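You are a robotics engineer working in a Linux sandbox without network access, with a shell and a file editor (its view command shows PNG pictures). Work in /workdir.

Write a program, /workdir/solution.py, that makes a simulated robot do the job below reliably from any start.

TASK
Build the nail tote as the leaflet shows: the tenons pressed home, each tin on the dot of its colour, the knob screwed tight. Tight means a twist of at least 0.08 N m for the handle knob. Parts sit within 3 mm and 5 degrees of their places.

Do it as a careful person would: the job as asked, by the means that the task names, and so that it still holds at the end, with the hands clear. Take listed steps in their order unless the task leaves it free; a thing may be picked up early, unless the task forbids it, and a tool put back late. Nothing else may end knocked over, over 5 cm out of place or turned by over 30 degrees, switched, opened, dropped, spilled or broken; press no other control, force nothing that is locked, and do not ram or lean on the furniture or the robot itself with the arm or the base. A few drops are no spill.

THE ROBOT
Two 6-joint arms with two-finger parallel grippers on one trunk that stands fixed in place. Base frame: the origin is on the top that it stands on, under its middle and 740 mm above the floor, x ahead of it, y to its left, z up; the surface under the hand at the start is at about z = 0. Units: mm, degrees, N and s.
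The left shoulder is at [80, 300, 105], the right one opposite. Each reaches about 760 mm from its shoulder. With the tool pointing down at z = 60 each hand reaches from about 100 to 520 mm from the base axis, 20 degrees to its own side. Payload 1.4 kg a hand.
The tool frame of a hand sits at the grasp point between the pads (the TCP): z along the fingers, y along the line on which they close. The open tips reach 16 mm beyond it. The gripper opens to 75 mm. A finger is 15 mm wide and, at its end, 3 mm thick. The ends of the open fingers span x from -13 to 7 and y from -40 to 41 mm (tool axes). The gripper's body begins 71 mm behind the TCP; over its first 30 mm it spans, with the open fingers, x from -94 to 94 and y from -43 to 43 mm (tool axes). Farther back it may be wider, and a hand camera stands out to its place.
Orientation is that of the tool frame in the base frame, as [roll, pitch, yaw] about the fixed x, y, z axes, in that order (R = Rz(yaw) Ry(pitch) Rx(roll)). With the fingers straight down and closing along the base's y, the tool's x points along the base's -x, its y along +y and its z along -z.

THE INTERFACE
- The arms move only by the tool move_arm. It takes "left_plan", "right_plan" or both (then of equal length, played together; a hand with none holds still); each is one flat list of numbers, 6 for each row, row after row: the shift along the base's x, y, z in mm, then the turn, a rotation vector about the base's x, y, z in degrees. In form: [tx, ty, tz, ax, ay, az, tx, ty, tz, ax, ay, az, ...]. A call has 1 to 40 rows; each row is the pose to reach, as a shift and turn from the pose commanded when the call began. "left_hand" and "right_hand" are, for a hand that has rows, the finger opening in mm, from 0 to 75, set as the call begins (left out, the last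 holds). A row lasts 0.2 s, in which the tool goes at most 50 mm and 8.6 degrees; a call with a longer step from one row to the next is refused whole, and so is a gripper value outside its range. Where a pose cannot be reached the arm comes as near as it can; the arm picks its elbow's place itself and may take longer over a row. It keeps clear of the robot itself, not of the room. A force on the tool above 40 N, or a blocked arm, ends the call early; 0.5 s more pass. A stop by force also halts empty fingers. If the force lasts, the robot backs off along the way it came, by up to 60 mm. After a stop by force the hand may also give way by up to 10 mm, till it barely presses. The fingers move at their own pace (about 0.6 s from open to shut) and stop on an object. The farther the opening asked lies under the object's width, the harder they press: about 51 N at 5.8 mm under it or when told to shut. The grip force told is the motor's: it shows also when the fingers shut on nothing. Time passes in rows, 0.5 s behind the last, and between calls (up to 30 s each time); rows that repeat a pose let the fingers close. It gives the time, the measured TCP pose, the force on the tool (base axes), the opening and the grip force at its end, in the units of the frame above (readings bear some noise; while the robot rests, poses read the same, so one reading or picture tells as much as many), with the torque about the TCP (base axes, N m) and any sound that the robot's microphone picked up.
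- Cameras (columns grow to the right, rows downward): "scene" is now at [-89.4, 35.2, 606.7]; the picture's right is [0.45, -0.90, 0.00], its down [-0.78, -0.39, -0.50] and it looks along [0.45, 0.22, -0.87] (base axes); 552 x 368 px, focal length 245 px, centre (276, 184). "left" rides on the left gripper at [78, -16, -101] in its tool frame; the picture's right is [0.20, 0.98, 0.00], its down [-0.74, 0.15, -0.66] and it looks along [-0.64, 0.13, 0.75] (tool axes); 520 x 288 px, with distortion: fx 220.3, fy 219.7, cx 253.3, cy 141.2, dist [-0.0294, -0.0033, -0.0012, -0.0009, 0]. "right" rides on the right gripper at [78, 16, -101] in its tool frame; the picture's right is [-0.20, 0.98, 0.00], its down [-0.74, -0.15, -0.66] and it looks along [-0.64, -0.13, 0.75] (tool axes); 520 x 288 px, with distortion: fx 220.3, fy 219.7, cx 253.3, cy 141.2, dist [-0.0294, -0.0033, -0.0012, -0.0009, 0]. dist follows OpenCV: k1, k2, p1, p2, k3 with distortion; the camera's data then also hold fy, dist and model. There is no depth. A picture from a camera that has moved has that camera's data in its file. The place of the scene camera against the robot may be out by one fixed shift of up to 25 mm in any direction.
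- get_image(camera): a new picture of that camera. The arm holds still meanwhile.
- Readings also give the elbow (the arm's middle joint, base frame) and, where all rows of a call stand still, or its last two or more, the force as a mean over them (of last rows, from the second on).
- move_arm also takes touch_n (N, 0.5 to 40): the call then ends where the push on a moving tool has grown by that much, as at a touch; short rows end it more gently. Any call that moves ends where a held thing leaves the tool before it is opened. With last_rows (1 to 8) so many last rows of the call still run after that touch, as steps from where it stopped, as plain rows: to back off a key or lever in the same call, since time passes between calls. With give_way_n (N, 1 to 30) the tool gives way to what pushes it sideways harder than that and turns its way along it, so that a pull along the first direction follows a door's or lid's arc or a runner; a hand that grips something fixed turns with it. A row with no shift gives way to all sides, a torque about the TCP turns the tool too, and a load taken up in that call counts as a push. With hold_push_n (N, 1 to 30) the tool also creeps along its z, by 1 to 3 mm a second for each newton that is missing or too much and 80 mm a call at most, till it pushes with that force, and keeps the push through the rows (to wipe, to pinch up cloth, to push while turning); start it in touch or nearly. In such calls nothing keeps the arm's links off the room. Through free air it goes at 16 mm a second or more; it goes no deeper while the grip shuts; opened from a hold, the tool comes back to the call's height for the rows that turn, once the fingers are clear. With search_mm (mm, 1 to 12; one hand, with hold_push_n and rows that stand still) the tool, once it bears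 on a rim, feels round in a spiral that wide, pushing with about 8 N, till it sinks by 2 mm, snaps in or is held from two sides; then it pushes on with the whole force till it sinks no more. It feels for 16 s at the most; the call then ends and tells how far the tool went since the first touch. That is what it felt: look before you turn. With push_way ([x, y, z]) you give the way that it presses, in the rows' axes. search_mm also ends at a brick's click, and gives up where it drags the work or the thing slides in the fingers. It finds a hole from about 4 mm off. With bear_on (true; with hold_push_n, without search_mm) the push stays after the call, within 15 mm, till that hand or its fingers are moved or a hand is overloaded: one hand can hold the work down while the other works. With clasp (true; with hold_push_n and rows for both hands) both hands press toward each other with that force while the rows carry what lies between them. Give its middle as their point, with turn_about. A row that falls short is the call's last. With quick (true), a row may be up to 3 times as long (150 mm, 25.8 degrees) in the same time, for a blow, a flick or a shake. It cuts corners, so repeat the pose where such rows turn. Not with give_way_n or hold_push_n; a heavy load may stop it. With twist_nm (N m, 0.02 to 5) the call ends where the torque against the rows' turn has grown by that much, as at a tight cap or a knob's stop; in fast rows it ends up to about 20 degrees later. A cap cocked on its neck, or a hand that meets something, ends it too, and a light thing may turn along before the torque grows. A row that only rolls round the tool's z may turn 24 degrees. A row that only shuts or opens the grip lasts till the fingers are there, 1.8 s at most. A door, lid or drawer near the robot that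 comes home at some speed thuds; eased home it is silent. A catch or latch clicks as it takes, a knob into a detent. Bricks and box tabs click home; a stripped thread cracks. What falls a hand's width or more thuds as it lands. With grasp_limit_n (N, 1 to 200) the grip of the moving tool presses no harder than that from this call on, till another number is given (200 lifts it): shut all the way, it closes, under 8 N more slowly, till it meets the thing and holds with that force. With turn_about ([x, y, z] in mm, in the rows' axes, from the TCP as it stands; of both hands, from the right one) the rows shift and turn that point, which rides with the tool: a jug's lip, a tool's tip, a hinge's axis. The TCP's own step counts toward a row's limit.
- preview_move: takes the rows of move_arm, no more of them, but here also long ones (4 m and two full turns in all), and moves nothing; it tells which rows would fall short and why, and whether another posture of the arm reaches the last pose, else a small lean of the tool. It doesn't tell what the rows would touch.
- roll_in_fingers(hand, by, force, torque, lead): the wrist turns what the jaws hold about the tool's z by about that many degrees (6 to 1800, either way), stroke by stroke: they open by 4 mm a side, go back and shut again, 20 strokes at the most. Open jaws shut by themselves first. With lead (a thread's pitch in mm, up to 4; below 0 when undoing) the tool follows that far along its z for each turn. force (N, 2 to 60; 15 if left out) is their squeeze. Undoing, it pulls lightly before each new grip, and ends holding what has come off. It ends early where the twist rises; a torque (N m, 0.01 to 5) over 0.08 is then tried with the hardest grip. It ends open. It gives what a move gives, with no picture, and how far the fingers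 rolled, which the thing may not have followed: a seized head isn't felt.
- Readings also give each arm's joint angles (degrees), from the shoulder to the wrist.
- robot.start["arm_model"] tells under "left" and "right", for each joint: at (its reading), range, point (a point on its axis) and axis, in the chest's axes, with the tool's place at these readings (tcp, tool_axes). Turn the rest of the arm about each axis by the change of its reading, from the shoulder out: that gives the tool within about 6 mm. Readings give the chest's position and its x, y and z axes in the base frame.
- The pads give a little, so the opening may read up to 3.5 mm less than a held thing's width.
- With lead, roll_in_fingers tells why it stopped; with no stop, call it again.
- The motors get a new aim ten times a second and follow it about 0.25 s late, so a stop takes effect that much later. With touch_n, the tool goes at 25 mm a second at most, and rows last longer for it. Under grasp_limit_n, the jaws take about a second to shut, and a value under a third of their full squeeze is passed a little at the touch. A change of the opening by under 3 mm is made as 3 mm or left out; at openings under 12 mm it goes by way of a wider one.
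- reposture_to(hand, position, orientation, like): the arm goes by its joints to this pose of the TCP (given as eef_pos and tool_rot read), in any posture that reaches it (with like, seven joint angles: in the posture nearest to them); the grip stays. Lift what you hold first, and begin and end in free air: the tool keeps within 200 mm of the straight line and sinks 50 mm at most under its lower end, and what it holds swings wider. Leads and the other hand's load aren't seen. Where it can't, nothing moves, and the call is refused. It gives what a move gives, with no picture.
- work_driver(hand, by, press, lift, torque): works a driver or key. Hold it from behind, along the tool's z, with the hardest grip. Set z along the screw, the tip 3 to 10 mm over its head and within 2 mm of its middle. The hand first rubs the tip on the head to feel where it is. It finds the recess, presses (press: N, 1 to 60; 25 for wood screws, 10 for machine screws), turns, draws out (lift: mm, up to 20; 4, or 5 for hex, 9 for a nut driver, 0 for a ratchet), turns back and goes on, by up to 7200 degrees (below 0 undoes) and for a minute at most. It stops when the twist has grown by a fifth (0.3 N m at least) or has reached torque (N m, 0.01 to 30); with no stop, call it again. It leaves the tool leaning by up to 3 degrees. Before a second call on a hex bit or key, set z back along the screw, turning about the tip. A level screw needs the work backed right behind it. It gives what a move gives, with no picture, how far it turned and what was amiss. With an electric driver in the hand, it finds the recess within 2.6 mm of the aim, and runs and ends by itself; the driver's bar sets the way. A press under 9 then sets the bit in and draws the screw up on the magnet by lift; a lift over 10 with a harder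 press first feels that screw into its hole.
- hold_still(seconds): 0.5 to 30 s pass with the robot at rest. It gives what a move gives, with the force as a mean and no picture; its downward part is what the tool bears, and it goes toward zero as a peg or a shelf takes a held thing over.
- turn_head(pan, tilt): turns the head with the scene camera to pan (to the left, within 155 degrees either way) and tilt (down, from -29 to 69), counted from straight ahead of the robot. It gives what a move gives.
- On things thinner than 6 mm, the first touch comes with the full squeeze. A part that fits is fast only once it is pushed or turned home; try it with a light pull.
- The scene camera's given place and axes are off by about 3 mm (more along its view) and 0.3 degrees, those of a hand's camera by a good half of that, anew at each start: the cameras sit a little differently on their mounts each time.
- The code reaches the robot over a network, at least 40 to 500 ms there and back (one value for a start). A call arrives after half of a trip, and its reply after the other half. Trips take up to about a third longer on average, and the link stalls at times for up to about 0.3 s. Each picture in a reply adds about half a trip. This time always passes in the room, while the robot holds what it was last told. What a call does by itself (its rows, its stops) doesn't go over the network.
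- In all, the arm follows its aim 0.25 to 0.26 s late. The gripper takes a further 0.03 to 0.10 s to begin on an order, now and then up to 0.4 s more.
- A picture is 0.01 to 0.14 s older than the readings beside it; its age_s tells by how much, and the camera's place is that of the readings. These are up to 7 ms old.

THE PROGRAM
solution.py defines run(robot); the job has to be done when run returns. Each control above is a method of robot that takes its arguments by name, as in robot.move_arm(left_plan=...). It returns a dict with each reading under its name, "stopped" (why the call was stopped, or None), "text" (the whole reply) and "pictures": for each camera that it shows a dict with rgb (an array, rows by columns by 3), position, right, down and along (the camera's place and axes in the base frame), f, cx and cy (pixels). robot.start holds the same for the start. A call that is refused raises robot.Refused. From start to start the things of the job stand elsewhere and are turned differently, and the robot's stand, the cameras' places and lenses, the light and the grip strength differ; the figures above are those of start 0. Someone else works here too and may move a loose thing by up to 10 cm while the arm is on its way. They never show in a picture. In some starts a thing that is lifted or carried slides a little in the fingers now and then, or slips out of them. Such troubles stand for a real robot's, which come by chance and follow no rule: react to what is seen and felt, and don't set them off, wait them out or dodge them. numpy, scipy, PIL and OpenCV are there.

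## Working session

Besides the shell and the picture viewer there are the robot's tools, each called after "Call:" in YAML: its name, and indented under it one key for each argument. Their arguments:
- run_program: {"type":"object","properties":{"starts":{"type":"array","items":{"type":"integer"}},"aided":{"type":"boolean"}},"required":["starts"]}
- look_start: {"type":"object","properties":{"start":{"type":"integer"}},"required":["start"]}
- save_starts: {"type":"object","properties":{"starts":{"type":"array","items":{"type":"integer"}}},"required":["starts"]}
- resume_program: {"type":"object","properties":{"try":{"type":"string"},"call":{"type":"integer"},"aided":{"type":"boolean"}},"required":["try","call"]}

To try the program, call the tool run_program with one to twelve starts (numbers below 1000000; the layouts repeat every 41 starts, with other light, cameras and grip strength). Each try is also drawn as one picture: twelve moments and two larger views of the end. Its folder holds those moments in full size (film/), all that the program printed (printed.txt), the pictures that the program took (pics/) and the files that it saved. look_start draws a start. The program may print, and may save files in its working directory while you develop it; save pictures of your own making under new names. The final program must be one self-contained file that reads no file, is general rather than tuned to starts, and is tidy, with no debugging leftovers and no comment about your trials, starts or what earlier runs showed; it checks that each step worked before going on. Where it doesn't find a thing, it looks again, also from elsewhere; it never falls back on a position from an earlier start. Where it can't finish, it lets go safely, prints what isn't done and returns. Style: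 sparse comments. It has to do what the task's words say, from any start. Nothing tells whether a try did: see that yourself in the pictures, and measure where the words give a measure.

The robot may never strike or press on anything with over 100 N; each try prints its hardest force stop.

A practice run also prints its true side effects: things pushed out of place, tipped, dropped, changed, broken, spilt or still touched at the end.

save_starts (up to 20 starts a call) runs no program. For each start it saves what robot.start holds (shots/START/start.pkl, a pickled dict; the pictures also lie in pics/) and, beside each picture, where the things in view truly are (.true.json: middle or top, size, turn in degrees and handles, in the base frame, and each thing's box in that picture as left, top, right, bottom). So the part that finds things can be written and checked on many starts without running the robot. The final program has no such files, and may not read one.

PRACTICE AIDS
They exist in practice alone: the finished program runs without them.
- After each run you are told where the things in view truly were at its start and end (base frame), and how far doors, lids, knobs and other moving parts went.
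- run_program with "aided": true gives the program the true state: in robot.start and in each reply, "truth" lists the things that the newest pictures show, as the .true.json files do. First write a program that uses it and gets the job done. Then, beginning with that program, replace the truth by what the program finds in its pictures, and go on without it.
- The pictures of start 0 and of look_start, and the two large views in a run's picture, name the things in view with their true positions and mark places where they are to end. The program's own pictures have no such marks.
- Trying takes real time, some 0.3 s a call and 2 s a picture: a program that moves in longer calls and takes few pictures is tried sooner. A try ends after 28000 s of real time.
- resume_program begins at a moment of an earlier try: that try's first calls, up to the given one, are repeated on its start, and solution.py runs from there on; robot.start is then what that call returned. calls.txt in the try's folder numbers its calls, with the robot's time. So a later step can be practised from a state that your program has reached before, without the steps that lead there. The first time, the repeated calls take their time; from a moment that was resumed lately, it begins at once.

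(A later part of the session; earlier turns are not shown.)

```bash
cd /workdir/dev; cat src/c_vision.py src/d_world.py
```

```text
# ---------------------------------------------------------------- pictures

class View:
    """One picture, with its lens and the camera's pose as it was read."""

    def __init__(self, camera, picture):
        self.camera, self.rgb = camera, np.ascontiguousarray(picture["rgb"])
        self.height, self.width = self.rgb.shape[:2]
        u, _, v = np.linalg.svd(np.array([picture[k] for k in ("right", "down", "along")], float).T)
        self.read = pose(u @ v, picture["position"])
        self.focal = np.array([picture["f"], picture.get("fy", picture["f"])], float)
        self.centre = np.array([picture["cx"], picture["cy"]]) - 0.5
        self.lens = np.array(picture.get("dist", np.zeros(5)), float)
        self.image = self.rgb.astype(np.float32)
        self.image *= np.clip(150 / max(np.percentile(self.image.max(2), 60), 1), 0.8, 2.5)
        self.free = np.zeros((self.height, self.width), np.uint8)
        self.free[3:-3, 3:-3] = 1
        self.slopes = {}

    def pixel(self, P):
        xy = P[..., :2] / np.maximum(P[..., 2:], 1.0)
        x, y = xy[..., 0], xy[..., 1]
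        k1, k2, p1, p2 = self.lens[:4]
        r = np.minimum(x * x + y * y, 2.6)
        gain = 1 + r * (k1 + r * k2)
        bent = [x * gain + 2 * p1 * x * y + p2 * (r + 2 * x * x), y * gain + 2 * p2 * x * y + p1 * (r + 2 * y * y)]
        return np.stack(bent, -1) * self.focal + self.centre

    def ray(self, uv):
        uv = np.asarray(uv, float)
        P = np.concatenate([(uv - self.centre) / self.focal, np.ones(uv.shape[:-1] + (1,))], -1)
        for _ in range(5):
            P[..., :2] += (uv - self.pixel(P)) / self.focal
        return P

    @staticmethod
    def sample(image, uv):
        grid = uv.reshape(len(uv), -1, 2).astype(np.float32)
        out = cv2.remap(image, grid[..., 0], grid[..., 1], cv2.INTER_LINEAR, borderMode=cv2.BORDER_CONSTANT)
        return out.reshape(uv.shape[:-1] + image.shape[2:])

    def mask(self, P):
        """Leaves out what lies behind the hull of these points, given in the camera's axes."""
        if P[:, 2].max() > 15:
            uv = self.pixel(np.maximum(P, [-np.inf, -np.inf, 15]))
            hull = cv2.convexHull(np.round(np.clip(uv, -3000, 3000)).astype(np.int32))
            cv2.fillConvexPoly(self.free, hull, 0)
            cv2.polylines(self.free, [hull], True, 0, 7)

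    def edges(self, uv, normal, reach):
        """Places and strengths of the colour steps along each normal."""
        s = np.arange(-reach - 1, reach + 1.01, 0.5)
        line = uv[:, None] + normal[:, None] * s[:, None]
        across = normal[:, None, ::-1] * [-1, 1]
        profile = sum(self.sample(self.image, line + k * across) for k in (-1, 0, 1)) / 3
        step = norm(profile[:, 2:] - profile[:, :-2])
        a, b, c = step[:, :-2], step[:, 1:-1], step[:, 2:]
        peak = (b > a) & (b >= c) & (b > 7)
        place = s[2:-2] + peak * 0.25 * (a - c) / np.minimum(a - 2 * b + c, -1e-6)
        return place, peak * np.minimum(b / 35, 1)

    def edginess(self, uv, normal, blur):
        """From 0 to 1: how plainly an edge with this normal runs near each pixel."""
        if blur not in self.slopes:
            smooth = cv2.GaussianBlur(self.image, (0, 0), 0.7)
            gx, gy = (cv2.Sobel(smooth, cv2.CV_32F, k, 1 - k) / 8 for k in (1, 0))
            xx, xy, yy = (gx * gx).sum(2), (gx * gy).sum(2), (gy * gy).sum(2)
            field = np.dstack([xx - yy, 2 * xy]) / (xx + yy + 150)[..., None] * self.free[..., None]
            self.slopes[blur] = cv2.GaussianBlur(field, (0, 0), blur)
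        f = self.sample(self.slopes[blur], uv)
        nx, ny = normal[..., 0], normal[..., 1]
        return f[..., 0] * (nx * nx - ny * ny) + f[..., 1] * 2 * nx * ny


def gripper_hulls(opening):
    """Corner points of both fingers and of the gripper's body, in the tool frame."""
    finger = np.array([[6, 0, 16], [-7, 0, 16], [6, 3, 16], [-7, 3, 16], [7, 0, -66], [7, 26, -66], [7, 21, -44],
                       [-45, 0, -30], [-60, 0, -66], [-60, 20, -66]]) + [0, opening / 2, 0]
    body = [[x, y, z] for x in (-94, 8) for y in (-50, 50) for z in (-62, -85)]
    return [finger, finger * [1, -1, 1], np.array(body, float)]


class FingerOutline:
    """The silhouette of a hand's fingers in its own camera, at the tool's pose T."""

    LINES = [([6.3, 3.1, 13], [6.2, 6.15, -4], 7), ([6.45, 9.05, -16], [6.5, 18.2, -38], 10),
             ([-9.6, -0.25, 10], [-36.5, 1.3, -20], 14), ([5.5, 0.5, 16.1], [5.5, 2.5, 16.1], 2)]

    def __init__(self, opening, T):
        rows = []
        for (a, b, n), s in itertools.product(self.LINES, (1, -1)):
            a, b = ((np.array(p) + [0, opening / 2, 0]) * [1, s, 1] for p in (a, b))
            rows += [np.r_[a + (b - a) * t, a + (b - a) * (t + 0.01)] for t in (np.arange(n) + 1) / (n + 1)]
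        rows = np.array(rows)
        self.points, self.ahead, self.weight = apply(T, rows[:, :3]), apply(T, rows[:, 3:]), np.ones(len(rows))


class Outline:
    """The edge points of a shape that a camera can see, in the camera's axes."""

    def __init__(self, view, shape, T, blockers):
        look = inv(T)[:3, 3] - shape.points
        front1, front2 = (look * shape.n1).sum(1) > 0, (look * shape.n2).sum(1) > 0
        i = np.flatnonzero((front1 != front2) | (front1 & front2 & (shape.kind > 0)))
        P = apply(T, shape.points[i])
        ahead = P + shape.way[i] @ T[:3, :3].T * 0.2
        uv = view.pixel(P)
        along = view.pixel(ahead) - uv
        normal = unit(along)[:, ::-1] * [-1, 1]
        spans = [abs(((view.pixel(P + w[i] @ T[:3, :3].T) - uv) * normal).sum(1)) for w in (shape.w1, shape.w2)]
        crease = front1[i] & front2[i] & (shape.kind[i] == 1)
        weight = np.minimum(norm(along) * 5 * shape.step[i] / 3, 1) * np.where(crease, 0.6, 1)
        keep = (P[:, 2] > 25) & ~(crease & (np.minimum(*spans) < 2.5)) & (weight > 0.05)
        rows = np.c_[P, ahead, weight][keep & (uv > 0).all(1) & (uv < [view.width, view.height]).all(1)]
        if len(rows):
            rows = rows[view.sample(view.free, view.pixel(rows[:, :3])) > 0]
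        for solid, frame in blockers:
            if len(rows):
                back = inv(frame)
                rows = rows[~solid.hides(back[:3, 3], apply(back, rows[:, :3]))]
        self.points, self.ahead, self.weight = rows[:, :3], rows[:, 3:6], rows[:, 6]


# ---------------------------------------------------------------- what is known

class World:
    """A Kalman filter over the poses of all things and the errors of arms and cameras.

    Each node has six unknowns. A thing's pose is kept in the frame of its parent: the table (None),
    the floor of the tote, or the hand that holds it.
    """

    PLAY = np.array([0.2, 0.05, 0.0, 0.04, 0.13, 0.15])
    WOBBLE = np.array([0.15, 0.12, 0.12, 0.15, 0.2, 0.2])

    def __init__(self):
        self.index, self.P = {}, np.zeros((0, 0))
        self.value, self.parent, self.kind = {}, {}, {}
        self.joints, self.opening, self.mount, self.tone = {}, {}, {}, {}
        self.shunned, self.body = {side: [] for side in SIGN}, {side: BODY[:, 3].copy() for side in SIGN}
        self.put("head", np.eye(4), [11, 11, 11, 0, 0, 0])
        self.put("scene", np.eye(4), [2, 2, 4, 0.35, 0.35, 0.35])
        for side in SIGN:
            self.put(side + " base", np.eye(4), [14, 8, 3, 0.9, 0.9, 0.5])
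            self.put(side + " camera", np.eye(4), [1.3, 1.3, 2.3, 0.15, 0.15, 0.15])
            self.put(side + " zero", np.zeros(6), [0.8, 0.8, 1.2, 2.8, 1.8, 1.8])
            self.put(side + " wobble", np.zeros(6), self.WOBBLE)

    def put(self, name, value, sigma, parent=None, kind=None):
        if name not in self.index:
            self.index[name] = slice(len(self.P), len(self.P) + 6)
            self.P = np.pad(self.P, (0, 6))
        i = self.index[name]
        self.P[i], self.P[:, i] = 0, 0
        self.value[name], self.parent[name] = value, parent
        self.doubt(name, sigma)
        if kind:
            self.kind[name] = kind

    def doubt(self, name, sigma):
        i = self.index[name]
        self.P[i, i] += np.diag(np.square(sigma)) + 1e-6 * np.eye(6)

    def doubt_in_hand(self, name, sigma):
        """Adds doubt along and about the axes of the tool that holds the thing."""
        i, T = self.index[name], self.value[name]
        A = np.array([offset(inv(T) @ nudge(0.01 * e) @ T) / 0.01 for e in np.eye(6)]).T * sigma
        self.P[i, i] += A @ A.T

    def hang(self, name, parent, sigma, T=None):
        T = self.where(name) if T is None else T
        self.put(name, inv(self.where(parent)) @ T, sigma, parent)

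    def solids(self):
        things = [(name, SHAPES[kind], self.where(name)) for name, kind in self.kind.items()]
        return things + [(name, solid, self.where("racks") @ T) for name, solid, T in FIXTURES if "racks" in self.index]

    def load(self, side):
        return next((name for name in self.kind if self.parent[name] == side), None)

    def arm_moved(self, side, q, lag, opening):
        """New joint readings: the part of the error that belongs to one posture fades."""
        joints = q + sag(side, q) - self.PLAY * np.tanh(3 * lag)
        if side in self.joints:
            moved = abs(joints - self.joints[side])
            keep = np.exp(-np.minimum(moved, 0.5) / 2 - moved.max() / 25)
            i = self.index[side + " wobble"]
            self.P[i] *= keep[:, None]
            self.P[:, i] *= keep
            self.doubt(side + " wobble", self.WOBBLE * np.sqrt(1 - keep ** 2))
            self.value[side + " wobble"] = self.value[side + " wobble"] * keep
        self.joints[side], self.opening[side] = joints, opening

    def base(self, side):
        at = shift(*arm_base(side))
        return at @ self.value[side + " base"] @ inv(at)

    def where(self, name):
        if name is None:
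            return np.eye(4)
        if name in SIGN:
            return self.base(name) @ fk(name, self.joints[name] + self.value[name + " zero"]
                                        + self.value[name + " wobble"])
        return self.where(self.parent[name]) @ self.value[name]

    def eye(self, view):
        if view.camera == "scene":
            return self.value["head"] @ view.read @ self.value["scene"]
        return self.where(view.camera) @ self.mount[view.camera] @ self.value[view.camera + " camera"]

    def chain(self, name):
        if name in SIGN:
            return [name + " base", name + " zero", name + " wobble"]
        return [name] + self.chain(self.parent[name]) if name else []

    def correct(self, name, d):
        v = self.value[name]
        self.value[name] = v + d if v.ndim == 1 else v @ nudge(d)

    def slope(self, nodes, function):
        """How a pose, given by function, shifts and turns for each unknown."""
        A, back = np.zeros((6, len(self.P))), inv(function())
        for name in set(nodes):
            kept = self.value[name]
            for k in range(6):
                self.correct(name, np.eye(6)[k] * 0.01)
                A[:, self.index[name].start + k] = offset(function() @ back) / 0.01
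                self.value[name] = kept
        return A

    def spread(self, name, frame):
        """The standard errors of a thing's pose against another, along its own axes."""
        A = self.slope(self.chain(name) + self.chain(frame), lambda: inv(self.where(name)) @ self.where(frame))
        return np.sqrt(np.diag(A @ self.P @ A.T))

    def outlines(self, view, names):
        back = inv(self.eye(view))
        blockers = [(solid, back @ T) for _, solid, T in self.solids()]
        return {name: Outline(view, SHAPES[self.kind[name]], back @ self.where(name), blockers) for name in names}

    def observe(self, view, names, surprises=()):
        """Fits the edges of these things to the picture. Returns, for each, the share that matched.

        A surprise is a thing that may have moved more than the filter expects; it has to earn its place.
        """
        seen = {k: o for k, o in self.outlines(view, names).items() if o.weight.sum() > 6}
        if not seen:
            return {}
        calm, fits = self.P, [EdgeFit(self, view, seen)]
        for name in surprises:
            moved = [k for k in seen if name in self.chain(k)]
            if moved:
                self.P = calm.copy()
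                self.unsettle(name, 5.0)
                fits.append(EdgeFit(self, view, seen))
                fits[-1].score -= 5 + 0.04 * sum(seen[k].weight.sum() for k in moved)
        self.P = calm
        return self.accept(max(fits, key=lambda fit: fit.score), 0.3)

    def unsettle(self, name, size):
        """A held thing may slide between the pads, any other on the table."""
        if self.parent[name] in SIGN:
            self.doubt_in_hand(name, size * np.array([1, 0.03, 1, 0.08, 0.8, 0.08]))
        else:
            self.doubt(name, size * np.array([1, 1, 0, 0, 0, 0.5]))

    def observe_fingers(self, view):
        """Finds how a hand's camera sits on its mount. The view must not be masked yet."""
        side = view.camera
        fingers = FingerOutline(self.opening[side], inv(self.eye(view)) @ self.where(side))
        return self.accept(EdgeFit(self, view, {side: fingers}), 0.4)

    def accept(self, fit, least):
        if fit.cover < least:
            return {}
        for name, i in self.index.items():
            self.correct(name, fit.root[i] @ fit.z)
        P = fit.P - fit.root @ (np.eye(len(fit.z)) - np.linalg.inv(fit.H)) @ fit.root.T
        self.P = (P + P.T) / 2
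        return fit.shares


class EdgeFit:
    """Moves the outlines of some things onto the edges of one picture, as far as the filter allows."""

    def __init__(self, world, view, seen):
        self.view, self.P = view, world.P
        own = ["head", "scene"] if view.camera == "scene" else world.chain(view.camera) + [view.camera + " camera"]
        A = np.vstack([world.slope(own + world.chain(k), lambda k=k: inv(world.eye(view)) @ world.where(k))
                       for k in seen])
        variance, axes = np.linalg.eigh(A @ world.P @ A.T)
        use = variance > 1e-7
        self.root = world.P @ A.T @ axes[:, use] / np.sqrt(variance[use])
        self.moves = (A @ self.root).reshape(len(seen), 6, -1)
        self.owner = np.concatenate([np.full(len(o.weight), k) for k, o in enumerate(seen.values())])
        self.points, self.ahead, self.weight = (np.concatenate([getattr(o, field) for o in seen.values()])
                                                for field in ("points", "ahead", "weight"))
        starts, reach = self.guesses()
        self.score, self.z, match, self.H = max((self.descend(z, reach) for z in starts), key=lambda r: r[0])
        self.cover = np.average(match, weights=self.weight)
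        self.shares = {name: np.average(match[self.owner == k], weights=self.weight[self.owner == k])
                       for k, name in enumerate(seen)}

    def project(self, z):
        """Pixels, edge normals and the pixels' slopes against z."""
        P, Q = self.points.copy(), self.ahead.copy()
        for k, move in enumerate(self.moves):
            i, T = self.owner == k, nudge(move @ z)
            P[i], Q[i] = apply(T, P[i]), apply(T, Q[i])
        uv = self.view.pixel(P)
        normal = unit(self.view.pixel(Q) - uv)[:, ::-1] * [-1, 1]
        D = np.stack([self.view.pixel(P + 0.1 * e) - uv for e in np.eye(3)], -1) / 0.1
        D = np.concatenate([D, np.radians(np.cross(P[:, None], D))], -1)
        return uv, normal, D @ self.moves[self.owner]

    def guesses(self):
        """Starting points: a grid along the least certain directions, best matches first."""
        uv, normal, D = self.project(np.zeros(self.root.shape[1]))
        J = (D * normal[..., None]).sum(1)
        variance, axes = np.linalg.eigh(J.T @ (J * self.weight[:, None]) / self.weight.sum())
        size = np.sqrt(np.maximum(variance[::-1], 0))
        wide = min(int((size > 1.2).sum()), 3)
        out = [np.zeros(len(size))]
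        if wide:
            step = max(1.5, np.prod(6 * size[:wide] / 3500 ** (1 / wide)) ** (1 / wide))
            ticks = [np.arange(-np.ceil(3 * s / step), np.ceil(3 * s / step) + 1) * step / s for s in size[:wide]]
            grid = np.array(list(itertools.product(*ticks)))
            grid = grid[norm(grid) < 3.8]
            Z = grid @ axes[:, ::-1][:, :wide].T
            i = np.unique(np.searchsorted(np.cumsum(self.weight), np.linspace(0, self.weight.sum() - 0.01, 300)))
            rest = norm(size[wide:])
            blur = float(np.clip(round(max(step / 1.5, rest)), 1, 4))
            score = self.view.edginess(uv[i] + np.einsum("nak,gk->gna", D[i], Z), normal[i], blur).mean(1)
            score -= 0.002 * norm(grid) ** 2
            for _ in range(4):
                k = score.argmax()
                out.append(Z[k])
                score[norm((grid - grid[k]) * size[:wide]) < 2.2 * step] = -9
            return out, float(np.clip(2 * max(step, rest) + 1, 3, 10))
        return out, float(np.clip(3 * norm(size), 2, 5))

    def descend(self, z, reach):
        for reach in [r for r in (reach, reach / 1.6, reach / 2.5) if r > 1.7] + [1.5, 1.2]:
            uv, normal, D = self.project(z)
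            J = (D * normal[..., None]).sum(1)
            place, strength = self.view.edges(uv, normal, np.ceil(reach) + 1)
            strength *= self.view.sample(self.view.free, uv)[:, None]
            start, rows = z, np.arange(len(uv))
            for _ in range(3):
                miss = place - (J @ (z - start))[:, None]
                match = strength / (1 + (miss / (0.6 * reach)) ** 2) ** 2
                k = match.argmax(1)
                w = match[rows, k] * self.weight * 2.5 / max(1.0, reach / 1.5) ** 2
                H = J.T @ (J * w[:, None]) + np.eye(len(z))
                z = z + np.linalg.solve(H, J.T @ (w * miss[rows, k]) - z)
        return match[rows, k] @ self.weight - 0.4 * z @ z, z, match[rows, k], H
```

```bash
cd /workdir/dev; cat src/e_room.py src/f_rig.py
```

```text
# ---------------------------------------------------------------- keeping clear

PARKED = {side: pose(down(55 * s, 25), [170, 470 * s, 235]) for side, s in SIGN.items()}
# Balls (x, z, radius) that fill the upper arm, the forearm and the wrist, from the far joint of each.
LIMBS = ([(0, 0, 48), (0, -60, 40)],
         [(0, 0, 46), (-8, -40, 46), (-20, -85, 40), (-30, -130, 40), (-40, -175, 42), (-45, -215, 46)],
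         [(-4, -45, 44), (0, -5, 34), (-40, -2, 34), (-70, -3, 36)])


def hand_balls(side, opening):
    """Balls (x, y, z, radius) that fill a hand, in its tool frame."""
    balls = []
    for z in (14.5, 9, 2, -6, -15, -26, -39, -53):
        r = np.interp(-z, [-16, 4, 16, 38, 60], [3, 6, 9, 18, 26]) / 2
        back = np.interp(-z, [-14, 20, 62], [-9, -37, -90])
        for x in np.linspace(back + r, 6.5 - r, 4):
            balls += [[x, s * (opening / 2 + r), z, r] for s in (-1, 1)]
    wide = max(43, opening / 2 + 14) - 8
    balls += [[x, y * wide, z, 8] for x in np.linspace(-86, 0, 5) for y in (-1, -0.5, 0, 0.5, 1) for z in (-71, -93)]
    balls += [[-44, 0, z, 31] for z in (-115, -145)]
    lens = np.array([80, -16 * SIGN[side], -104])
    balls += [[*((1 - t) * np.array([-15, 0, -116]) + t * lens - [0, 0, 6 * t]), 7] for t in np.linspace(0, 0.85, 7)]
    return np.array(balls + [[*lens, 20]], float)


class Room:
    """The free space around one arm and what it holds, with everything else as it stands now.

    Things named in without are left out; the other arm, if named there, counts as parked. It also stands at
    the tool poses in later. With sight, the line from the camera to the fingertips has to stay free as well.
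    """

    FAR, CRUISE, BERTH = 40.0, 72.0, 22.0

    def __init__(self, world, side, opening=None, without=(), loaded=True, later=(), sight=False, berth=BERTH):
        self.side, self.base, self.shunned = side, world.base(side), world.shunned[side]
        self.hand = hand_balls(side, world.opening[side] if opening is None else opening)
        if sight:
            lens = world.mount[side][:3, 3]
            self.hand = np.r_[self.hand, [[*(lens + t * ([0, 0, 14] - lens)), 3] for t in np.linspace(0.2, 0.8, 9)]]
        load = world.load(side)
        if load and loaded:
            bulk = SHAPES[world.kind[load]].bulk
            self.hand = np.r_[self.hand, np.c_[apply(world.value[load], bulk), np.zeros(len(bulk))]]
        self.solids = []
        for name, solid, T in world.solids():
            if name != load and name not in without:
                corners = apply(T, solid.corners)
                self.solids.append((solid, inv(T), corners.min(0) - self.FAR, corners.max(0) + self.FAR))
        other = OTHER[side]
        stands = [PARKED[other] if other in without else world.where(other), *later]
        self.robot = np.vstack([np.c_[apply(self.base, BODY[:, :3]), world.body[side]],
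                                *(self.arm_balls(world, other, T) + [0, 0, 0, berth] for T in stands)])
        self.care = np.where(np.arange(len(self.robot)) < len(BODY), 0.45, 1)

    @classmethod
    def arm_balls(cls, world, side, T=None):
        hand = hand_balls(side, world.opening[side])
        q = ik(side, inv(world.base(side)) @ (world.where(side) if T is None else T))
        return np.column_stack(cls.balls(side, world.base(side), np.r_[hand[hand[:, 3] > 10], hand[::3]], q))

    @staticmethod
    def balls(side, base, hand, q):
        T, (shoulder, elbow, wrist, knuckle) = links(side, q)
        across = unit(np.cross(elbow - shoulder, wrist - elbow))
        limbs = []
        for (a, b), balls in zip(((shoulder, elbow), (elbow, wrist), (wrist, knuckle)), LIMBS):
            along = unit(b - a)
            limbs += [b + x * np.cross(across, along) + z * along for x, z, _ in balls]
        points = np.concatenate([hand[:, :3] @ back_turn(T[..., :3, :3]) + T[..., None, :3, 3],
                                 np.stack(limbs, -2)], -2)
        return apply(base, points), np.r_[hand[:, 3], [r for balls in LIMBS for _, _, r in balls]]

    def gaps(self, q, fine=False):
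        """For each set of true joint angles: the least gap to any thing, and to the table.

        With fine, gaps at the fingertips count for more, as these can be placed exactly.
        """
        points, radii = self.balls(self.side, self.base, self.hand, q)
        P, r = points.reshape(-1, 3), np.broadcast_to(radii, points.shape[:-1]).ravel()
        gap = np.full(len(P), self.FAR)
        x, y, z = np.ascontiguousarray(P.T)
        for solid, back, low, high in self.solids:
            i = np.flatnonzero(z - r < high[2])
            i = i[(x[i] + r[i] > low[0]) & (x[i] - r[i] < high[0])]
            i = i[(y[i] + r[i] > low[1]) & (y[i] - r[i] < high[1])]
            if len(i):
                gap[i] = np.minimum(gap[i], solid.distance(apply(back, P[i])) - r[i])
        gain = np.ones(len(radii))
        if fine:
            gain[:len(self.hand)] = np.interp(self.hand[:, 2], [-55, -10, 10], [1, 3, 4])
        gap, height = gap.reshape(points.shape[:-1]) * gain, (points[..., 2] - radii) * gain
        return np.minimum(gap.min(-1), self.apart(points, radii, self.care if fine else 1)), height.min(-1)

    def apart(self, points, radii, care=1):
        """The least gap between these balls of the arm and the rest of the robot."""
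        few = np.flatnonzero((np.arange(len(radii)) % 3 == 0) | (radii > 10))
        A, B = points[..., few, :], self.robot[:, :3]
        apart = np.sqrt(np.maximum((A * A).sum(-1)[..., None] + (B * B).sum(1) - 2 * A @ B.T, 0))
        return ((apart - self.robot[:, 3] - radii[few, None]) * care).min((-1, -2))

    def spare(self, P):
        """How far these points are from all things."""
        gaps = [solid.distance(apply(back, P)) for solid, back, _, _ in self.solids]
        return np.min(gaps + [norm(P - ball[:3]) - ball[3] for ball in self.robot], 0)

    def joints(self, T):
        return ik(self.side, inv(self.base) @ T)

    def slack(self, Q):
        """Degrees left to the joint limits and to postures that the robot has refused."""
        return np.min([slack(Q)] + [abs(Q - q).max(-1) - 5 for q in self.shunned], 0)

    def ease(self, *stages):
        """How well the arm takes each run of tool poses: the least of its gaps in mm and its slack in like measure."""
        Q = self.joints(np.array(stages))
        ease = np.array(np.minimum(3 * self.slack(Q).min(0) - 3, self.FAR))
        for q in Q:
            if (ease > 0).any():
                gap, height = self.gaps(q[ease > 0], True)
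                ease[ease > 0] = np.minimum(ease[ease > 0], np.minimum(gap, 2 * height))
        return ease

    def route(self, start, goal, margin=22.0):
        """A smooth path between two postures, bent away from whatever is near, and the gap it has to spare."""
        t = np.linspace(0, 1, 26)[:, None]
        t = t * t * (3 - 2 * t) * 0.4 + t * 0.6
        bends = np.c_[3 * t * (1 - t) ** 2, 3 * t * t * (1 - t)]
        straight, (end_gaps, end_heights) = start + (goal - start) * t, self.gaps(np.array([start, goal]))
        room = min(3.0, self.slack(start), self.slack(goal))

        def judge(pulls):
            Q = straight + bends @ pulls
            tools = fk(self.side, Q)[..., :3, 3]
            away = np.stack([norm(tools - tools[:, :1]), norm(tools - tools[:, -1:])], -1)
            gap, height = self.gaps(Q)
            short = np.maximum(np.minimum((end_gaps + 0.2 * away).min(-1), margin) - gap,
                               (np.minimum((end_heights + 0.4 * away).min(-1), self.CRUISE) - height) / 2)
            short = np.maximum(short, 0) + 5 * np.maximum(room - self.slack(Q), 0)
            length = norm(np.diff(tools, axis=1)).sum(1) + 2 * norm(np.diff(Q, axis=1)).sum(1)
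            return length + 12 * short.sum(1) + 60 * short.max(1), short.max(1), np.minimum(gap, height).min(1)

        random = np.random.default_rng(len(self.shunned))
        best = np.zeros((2, 6))
        cost, short, gap = (v[0] for v in judge(best[None]))
        for k in range(50):
            if short < 1 + k / 6:
                break
            size = np.array([22, 25, 22, 28, 18, 25]) * random.choice([0.15, 0.4, 1.0], (20, 1, 1))
            pulls = best * (k > 2) + size * (random.normal(size=(20, 2, 6)) + random.normal(size=(20, 1, 6)))
            results = judge(pulls)
            i = results[0].argmin()
            if results[0][i] < cost:
                best, (cost, short, gap) = pulls[i], (v[i] for v in results)
        return straight + bends @ best, gap - min(*end_gaps, *end_heights, 10)


# ---------------------------------------------------------------- moving the arms

class Trouble(Exception):
    """A step did not work."""


class Blocked(Trouble):
    """An arm finds no free way."""


class Lost(Trouble):
    """A thing is not where it was thought to be."""

    def __init__(self, name):
        super().__init__(f"the {name} is not where it was")
        self.name = name


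class Dropped(Lost):
    """A thing has left the fingers."""


class Arm:
    """One arm's readings and its command. The joints stick: each trails its command by a band that grows with load."""

    STIFFNESS = np.array([80, 80, 80, 10, 10, 10]) * 1000 * np.radians(1) ** 2

    def __init__(self, side):
        self.side, self.command, self.friction = side, None, np.ones(6)

    def read(self, reply, weight):
        roll, pitch, yaw = reply[self.side + "_tool_rot"]
        self.pose = pose(Rz(yaw) @ Ry(pitch) @ Rx(roll), reply[self.side + "_eef_pos"])
        self.q = ik(self.side, self.pose)
        self.opening = float(reply[self.side + "_gripper_width"])
        self.force, self.torque = (np.array(reply[f"{self.side}_ft_{k}"], float) for k in ("force", "torque"))
        self.bias = weight * jacobian(self.side, self.q)[2] / self.STIFFNESS
        if self.command is None:
            self.command = self.pose

    @property
    def aim(self):
        return ik(self.side, self.command)

    @property
    def lag(self):
        return self.aim - self.q - self.bias

    def band(self, q):
        return self.friction * ([0.45, 0.32, 0.42, 0.83, 0.85, 0.95] + abs(burden(self.side, q)) * [0, 0.13, 0.13, 0.4, 0.5, 0])

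    def lead(self, path):
        """Joint commands that draw the joints along this path in spite of their friction."""
        at, aim, out = self.q.copy(), self.aim, []
        for q in path:
            moves = abs(q - at) > 0.1
            aim = np.where(moves, q + self.bias + self.band(q) * np.sign(q - at), aim)
            at = np.where(moves, q, at)
            out.append(aim)
        return out

    def learn(self, way):
        """Adapts to the lag of the joints that have just been moving the given way."""
        miss = np.clip(self.lag * way / self.band(self.q) - 1, -0.6, 0.6) * abs(way)
        self.friction = np.clip(self.friction + 0.07 * miss, 0.6, 1.6)


class Rig:
    """The robot as the job uses it: poses are true ones, as far as the filter knows them."""

    def __init__(self, robot):
        self.robot, self.world = robot, World()
        self.arms, self.yielding, self.snaps = {side: Arm(side) for side in SIGN}, False, 0
        self.take(robot.start)

    def take(self, reply):
        self.reply = self.listen(reply)
        for side, arm in self.arms.items():
            arm.read(reply, WEIGHT.get(self.world.kind.get(self.world.load(side)), 0.2))
            self.world.arm_moved(side, arm.q, arm.lag, arm.opening)
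        return reply

    def listen(self, reply):
        self.snaps += "snap" in reply["text"]
        return reply

    def view(self, camera, picture=None, masked=True):
        view = View(camera, picture or self.listen(self.robot.get_image(camera=camera))["pictures"][camera])
        if camera in SIGN and camera not in self.world.mount:
            self.world.mount[camera] = inv(self.arms[camera].pose) @ view.read
        if masked:
            back = inv(self.world.eye(view))
            for side in SIGN:
                for hull in gripper_hulls(self.arms[side].opening):
                    view.mask(apply(back @ self.world.where(side), hull))
                if side != camera:
                    for ball in Room.arm_balls(self.world, side):
                        if ball[3] > 10:
                            view.mask(apply(back, ball[:3]) + np.c_[circle(ball[3], n=10), np.zeros(10)])
        return view

    def send(self, side, aims, opening=None, **options):
        """Plays joint commands as rows, 40 to a call. Returns the last reply."""
        arm, poses = self.arms[side], []
        last = arm.command
        for q in aims:
            T = fk(side, np.clip(q, LIMITS[:, 0] + 0.7, LIMITS[:, 1] - 0.7))
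            step = offset(inv(last) @ T)
            n = int(max(norm(step[:3]) / 46, norm(step[3:]) / 8)) + 1
            poses += [blend(last, T, (k + 1) / n) for k in range(n)]
            last = T
        while poses:
            n = next((k for k, T in enumerate(poses[:40]) if norm(vrot(T[:3, :3] @ arm.command[:3, :3].T)) > 150), 40)
            chunk, poses = self.vet(side, poses[:n]), poses[n:]
            hand = {} if opening is None else {side + "_hand": float(opening)}
            reply = self.take(self.robot.move_arm(**self.rows(side, chunk), **hand, **options))
            arm.command, stop, short = chunk[-1], reply["stopped"], "out of reach" in reply["text"]
            if stop or short:
                self.anchor()
            load = self.world.load(side)
            if load and arm.opening < 2.5:
                raise Dropped(load)
            if short:
                self.world.shunned[side].append(arm.q)
                raise Blocked(f"the {side} arm fell short")
            if stop and "torque grew" not in stop:
                raise Trouble(stop)
        return reply

    def rows(self, side, poses):
        start = self.arms[side].command
        rows = [np.r_[T[:3, 3] - start[:3, 3], vrot(T[:3, :3] @ start[:3, :3].T)] for T in poses]
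        return {side + "_plan": np.ravel(rows).tolist()}

    def vet(self, side, poses):
        """Checks rows that come near the robot itself. An idle other arm makes way for them."""
        room = Room(self.world, side)
        Q = ik(side, np.array(poses)) + self.world.value[side + " zero"]
        gaps = room.apart(*room.balls(side, room.base, room.hand, Q))
        if gaps.min() > 15:
            return poses
        if gaps.min() < min(gaps[0], 6 - Room.BERTH) and self.make_way(side):
            return self.vet(side, poses)
        text = self.robot.preview_move(**self.rows(side, poses))["text"]
        short = re.search(r"fall short: row ([\d, ]+)", text)
        if not short:
            return poses
        print("  !! preview", text[:200])  #D
        rows = [int(row) for row in re.findall(r"\d+", short[1])]
        if rows[-1] == len(rows) < len(poses):
            step = offset(inv(self.arms[side].command) @ poses[len(rows)])
            if norm(step[:3]) < 49 and norm(step[3:]) < 8.5:
                return poses[len(rows):]
        if "other arm" in text and self.make_way(side):
            return self.vet(side, poses)
        self.world.shunned[side].append(ik(side, poses[rows[0] - 1]))
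        raise Blocked(f"the {side} arm would meet the robot")

    def make_way(self, side):
        other = OTHER[side]
        if self.yielding or self.busy(other) or self.parked(other):
            return False
        print("  make way", other)  #D
        self.yielding = True
        try:
            self.go(other, PARKED[other])
        finally:
            self.yielding = False
        return True

    def busy(self, side):
        return self.reply[side + "_grip_force"] > 10 and self.arms[side].opening > 2.5

    def parked(self, side):
        return norm(self.miss(side, PARKED[side])) < 30

    def anchor(self):
        """Sets the commands of both arms afresh where they stand."""
        for side, arm in self.arms.items():
            arm.command = arm.pose
            with contextlib.suppress(self.robot.Refused):
                self.take(self.robot.reposture_to(hand=side, position=list(self.reply[side + "_eef_pos"]),
                                                  orientation=list(self.reply[side + "_tool_rot"]),
                                                  like=list(self.reply[side + "_joint angles"])))

    def reading_for(self, side, T):
        arm, world = self.arms[side], self.world
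        back = inv(world.base(side))
        q = arm.q + ik(side, back @ T) - ik(side, back @ world.where(side))
        return q - sag(side, q) + sag(side, arm.q)

    def follow(self, side, path, opening=None, **options):
        arm = self.arms[side]
        before = ([arm.q] + list(path))[max(0, len(path) - 3)]
        reply = self.send(side, arm.lead(path), opening, **options)
        arm.learn(np.sign(path[-1] - before) * (abs(path[-1] - before) > 0.5))
        return reply

    @staticmethod
    def easing(rows):
        """Shares of the way, row by row, for a move that starts and ends gently."""
        n = int(np.ceil(rows)) + (2 if rows > 1 else 0)
        speed = np.minimum(np.minimum(np.arange(n) + 1, n - np.arange(n) - 0.5) / 2.2, 1)
        return np.cumsum(speed) / speed.sum()

    def line(self, side, T, pace=25.0, opening=None, **options):
        """Takes the tool to pose T; the hand, or what it holds, goes straight."""
        load = self.world.load(side)
        held = self.world.value[load] if load else np.eye(4)
        start = self.world.where(side)
        step = offset(inv(start) @ T)
        shares = self.easing(max(norm(step[:3]) / pace, norm(step[3:]) / (pace / 5), 0.1))
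        path = [self.reading_for(side, blend(start @ held, T @ held, t) @ inv(held)) for t in shares]
        return self.follow(side, path, opening, **options)

    def go(self, side, T, opening=None, without=(), pace=36.0):
        """Takes the tool to pose T, round whatever is in the way."""
        width = max(opening or 0, self.arms[side].opening)
        room, alone = Room(self.world, side, width, without), Room(self.world, side, width, (OTHER[side], *without))
        start, goal = room.joints(self.world.where(side)), room.joints(T)
        if room.slack(goal) < 0 or room.gaps(goal[None])[0] < min(alone.gaps(goal[None])[0], 12):
            raise Blocked(f"the {side} arm cannot stand there")
        path, spare = room.route(start, goal)
        if spare < -5:
            raise Blocked(f"the {side} arm finds no way")
        tools = fk(side, path)
        steps = np.array([offset(inv(a) @ b) for a, b in zip(tools, tools[1:])])
        rows = np.r_[0, np.cumsum(np.maximum(norm(steps[:, :3]), 5.5 * norm(steps[:, 3:])) / pace + 1e-4)]
        timed = np.array([np.interp(self.easing(rows[-1]) * rows[-1], rows, q) for q in path.T]).T
        self.follow(side, [self.reading_for(side, room.base @ fk(side, q)) for q in timed], opening)

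    def lever(self, side, point):
        """The Jacobian for a point that rides with the tool."""
        arm = self.arms[side]
        J = jacobian(side, arm.q)
        J[:3] += np.radians(np.cross(J[3:].T, arm.pose[:3, :3] @ point)).T
        return J

    def press(self, side, force, point=(0, 0, 0), rows=4):
        """Builds up a force at a point of the tool, by letting each joint's command run ahead."""
        arm = self.arms[side]
        lag = self.lever(side, point)[:3].T @ force / Arm.STIFFNESS
        goal = arm.q + arm.bias + lag + arm.band(arm.q) * np.tanh(lag)
        return self.send(side, [arm.aim + (goal - arm.aim) * min(1, (k + 1) / rows) for k in range(rows + 1)])

    def guide(self, side, poses, forces, point):
        """Takes the tool through poses, row by row, while a point of it pushes with the given forces."""
        J = self.lever(side, point)[:3]
        aims = self.arms[side].lead([self.reading_for(side, T) for T in poses])
        return self.send(side, [aim + J.T @ force / Arm.STIFFNESS for aim, force in zip(aims, forces)])

    def relax(self, side):
        arm = self.arms[side]
        self.send(side, [arm.aim + (arm.q + arm.bias - arm.aim) * t for t in (0.5, 1)])

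    def miss(self, side, T, point=(0, 0, 0)):
        """How far a point of the tool, and the tool's turn, are from where they would be at pose T."""
        now = self.world.where(side)
        return np.r_[apply(T, point) - apply(now, point), vrot(T[:3, :3] @ now[:3, :3].T)]

    def settle(self, side, T, within=0.7, point=(0, 0, 0), weights=(1, 1, 0.4, 1, 1, 1), tries=5):
        """Closes the last millimetre, with as few joints as will do."""
        arm, weights = self.arms[side], np.array(weights, float)
        for _ in range(tries):
            miss = self.miss(side, T, point) * weights
            if norm(miss) < within:
                return True
            J = self.lever(side, point) * weights[:, None]
            best = (np.inf, None)
            for free in itertools.product((False, True), repeat=6):
                free = np.array(free)
                step = np.zeros(6)
                step[free] = np.linalg.lstsq(J[:, free], miss, rcond=None)[0]
                cost = norm(J @ step - miss) ** 2 + (0.13 * norm(J.T[free])) @ (0.13 * norm(J.T[free]))
                best = min(best, (cost, step), key=lambda b: b[0])
            step, band = best[1], arm.band(arm.q)
            way = np.sign(step)
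            lag = arm.lag * way
            ahead = np.where(lag > 0.3 * band, np.clip(lag, 0.7 * lag + 0.3 * band, 1.6 * band + 1.2), band)
            ahead += np.minimum(0.85 * abs(step), 3) + World.PLAY * (1 - np.tanh(3 * lag))
            self.send(side, [np.where(step == 0, arm.aim, arm.q + arm.bias + way * ahead)] * 2)
        return norm(self.miss(side, T, point) * weights) < within

    def grip(self, side, opening, **options):
        self.send(side, [self.arms[side].aim] * 4, opening, **options)
        return self.arms[side].opening
```

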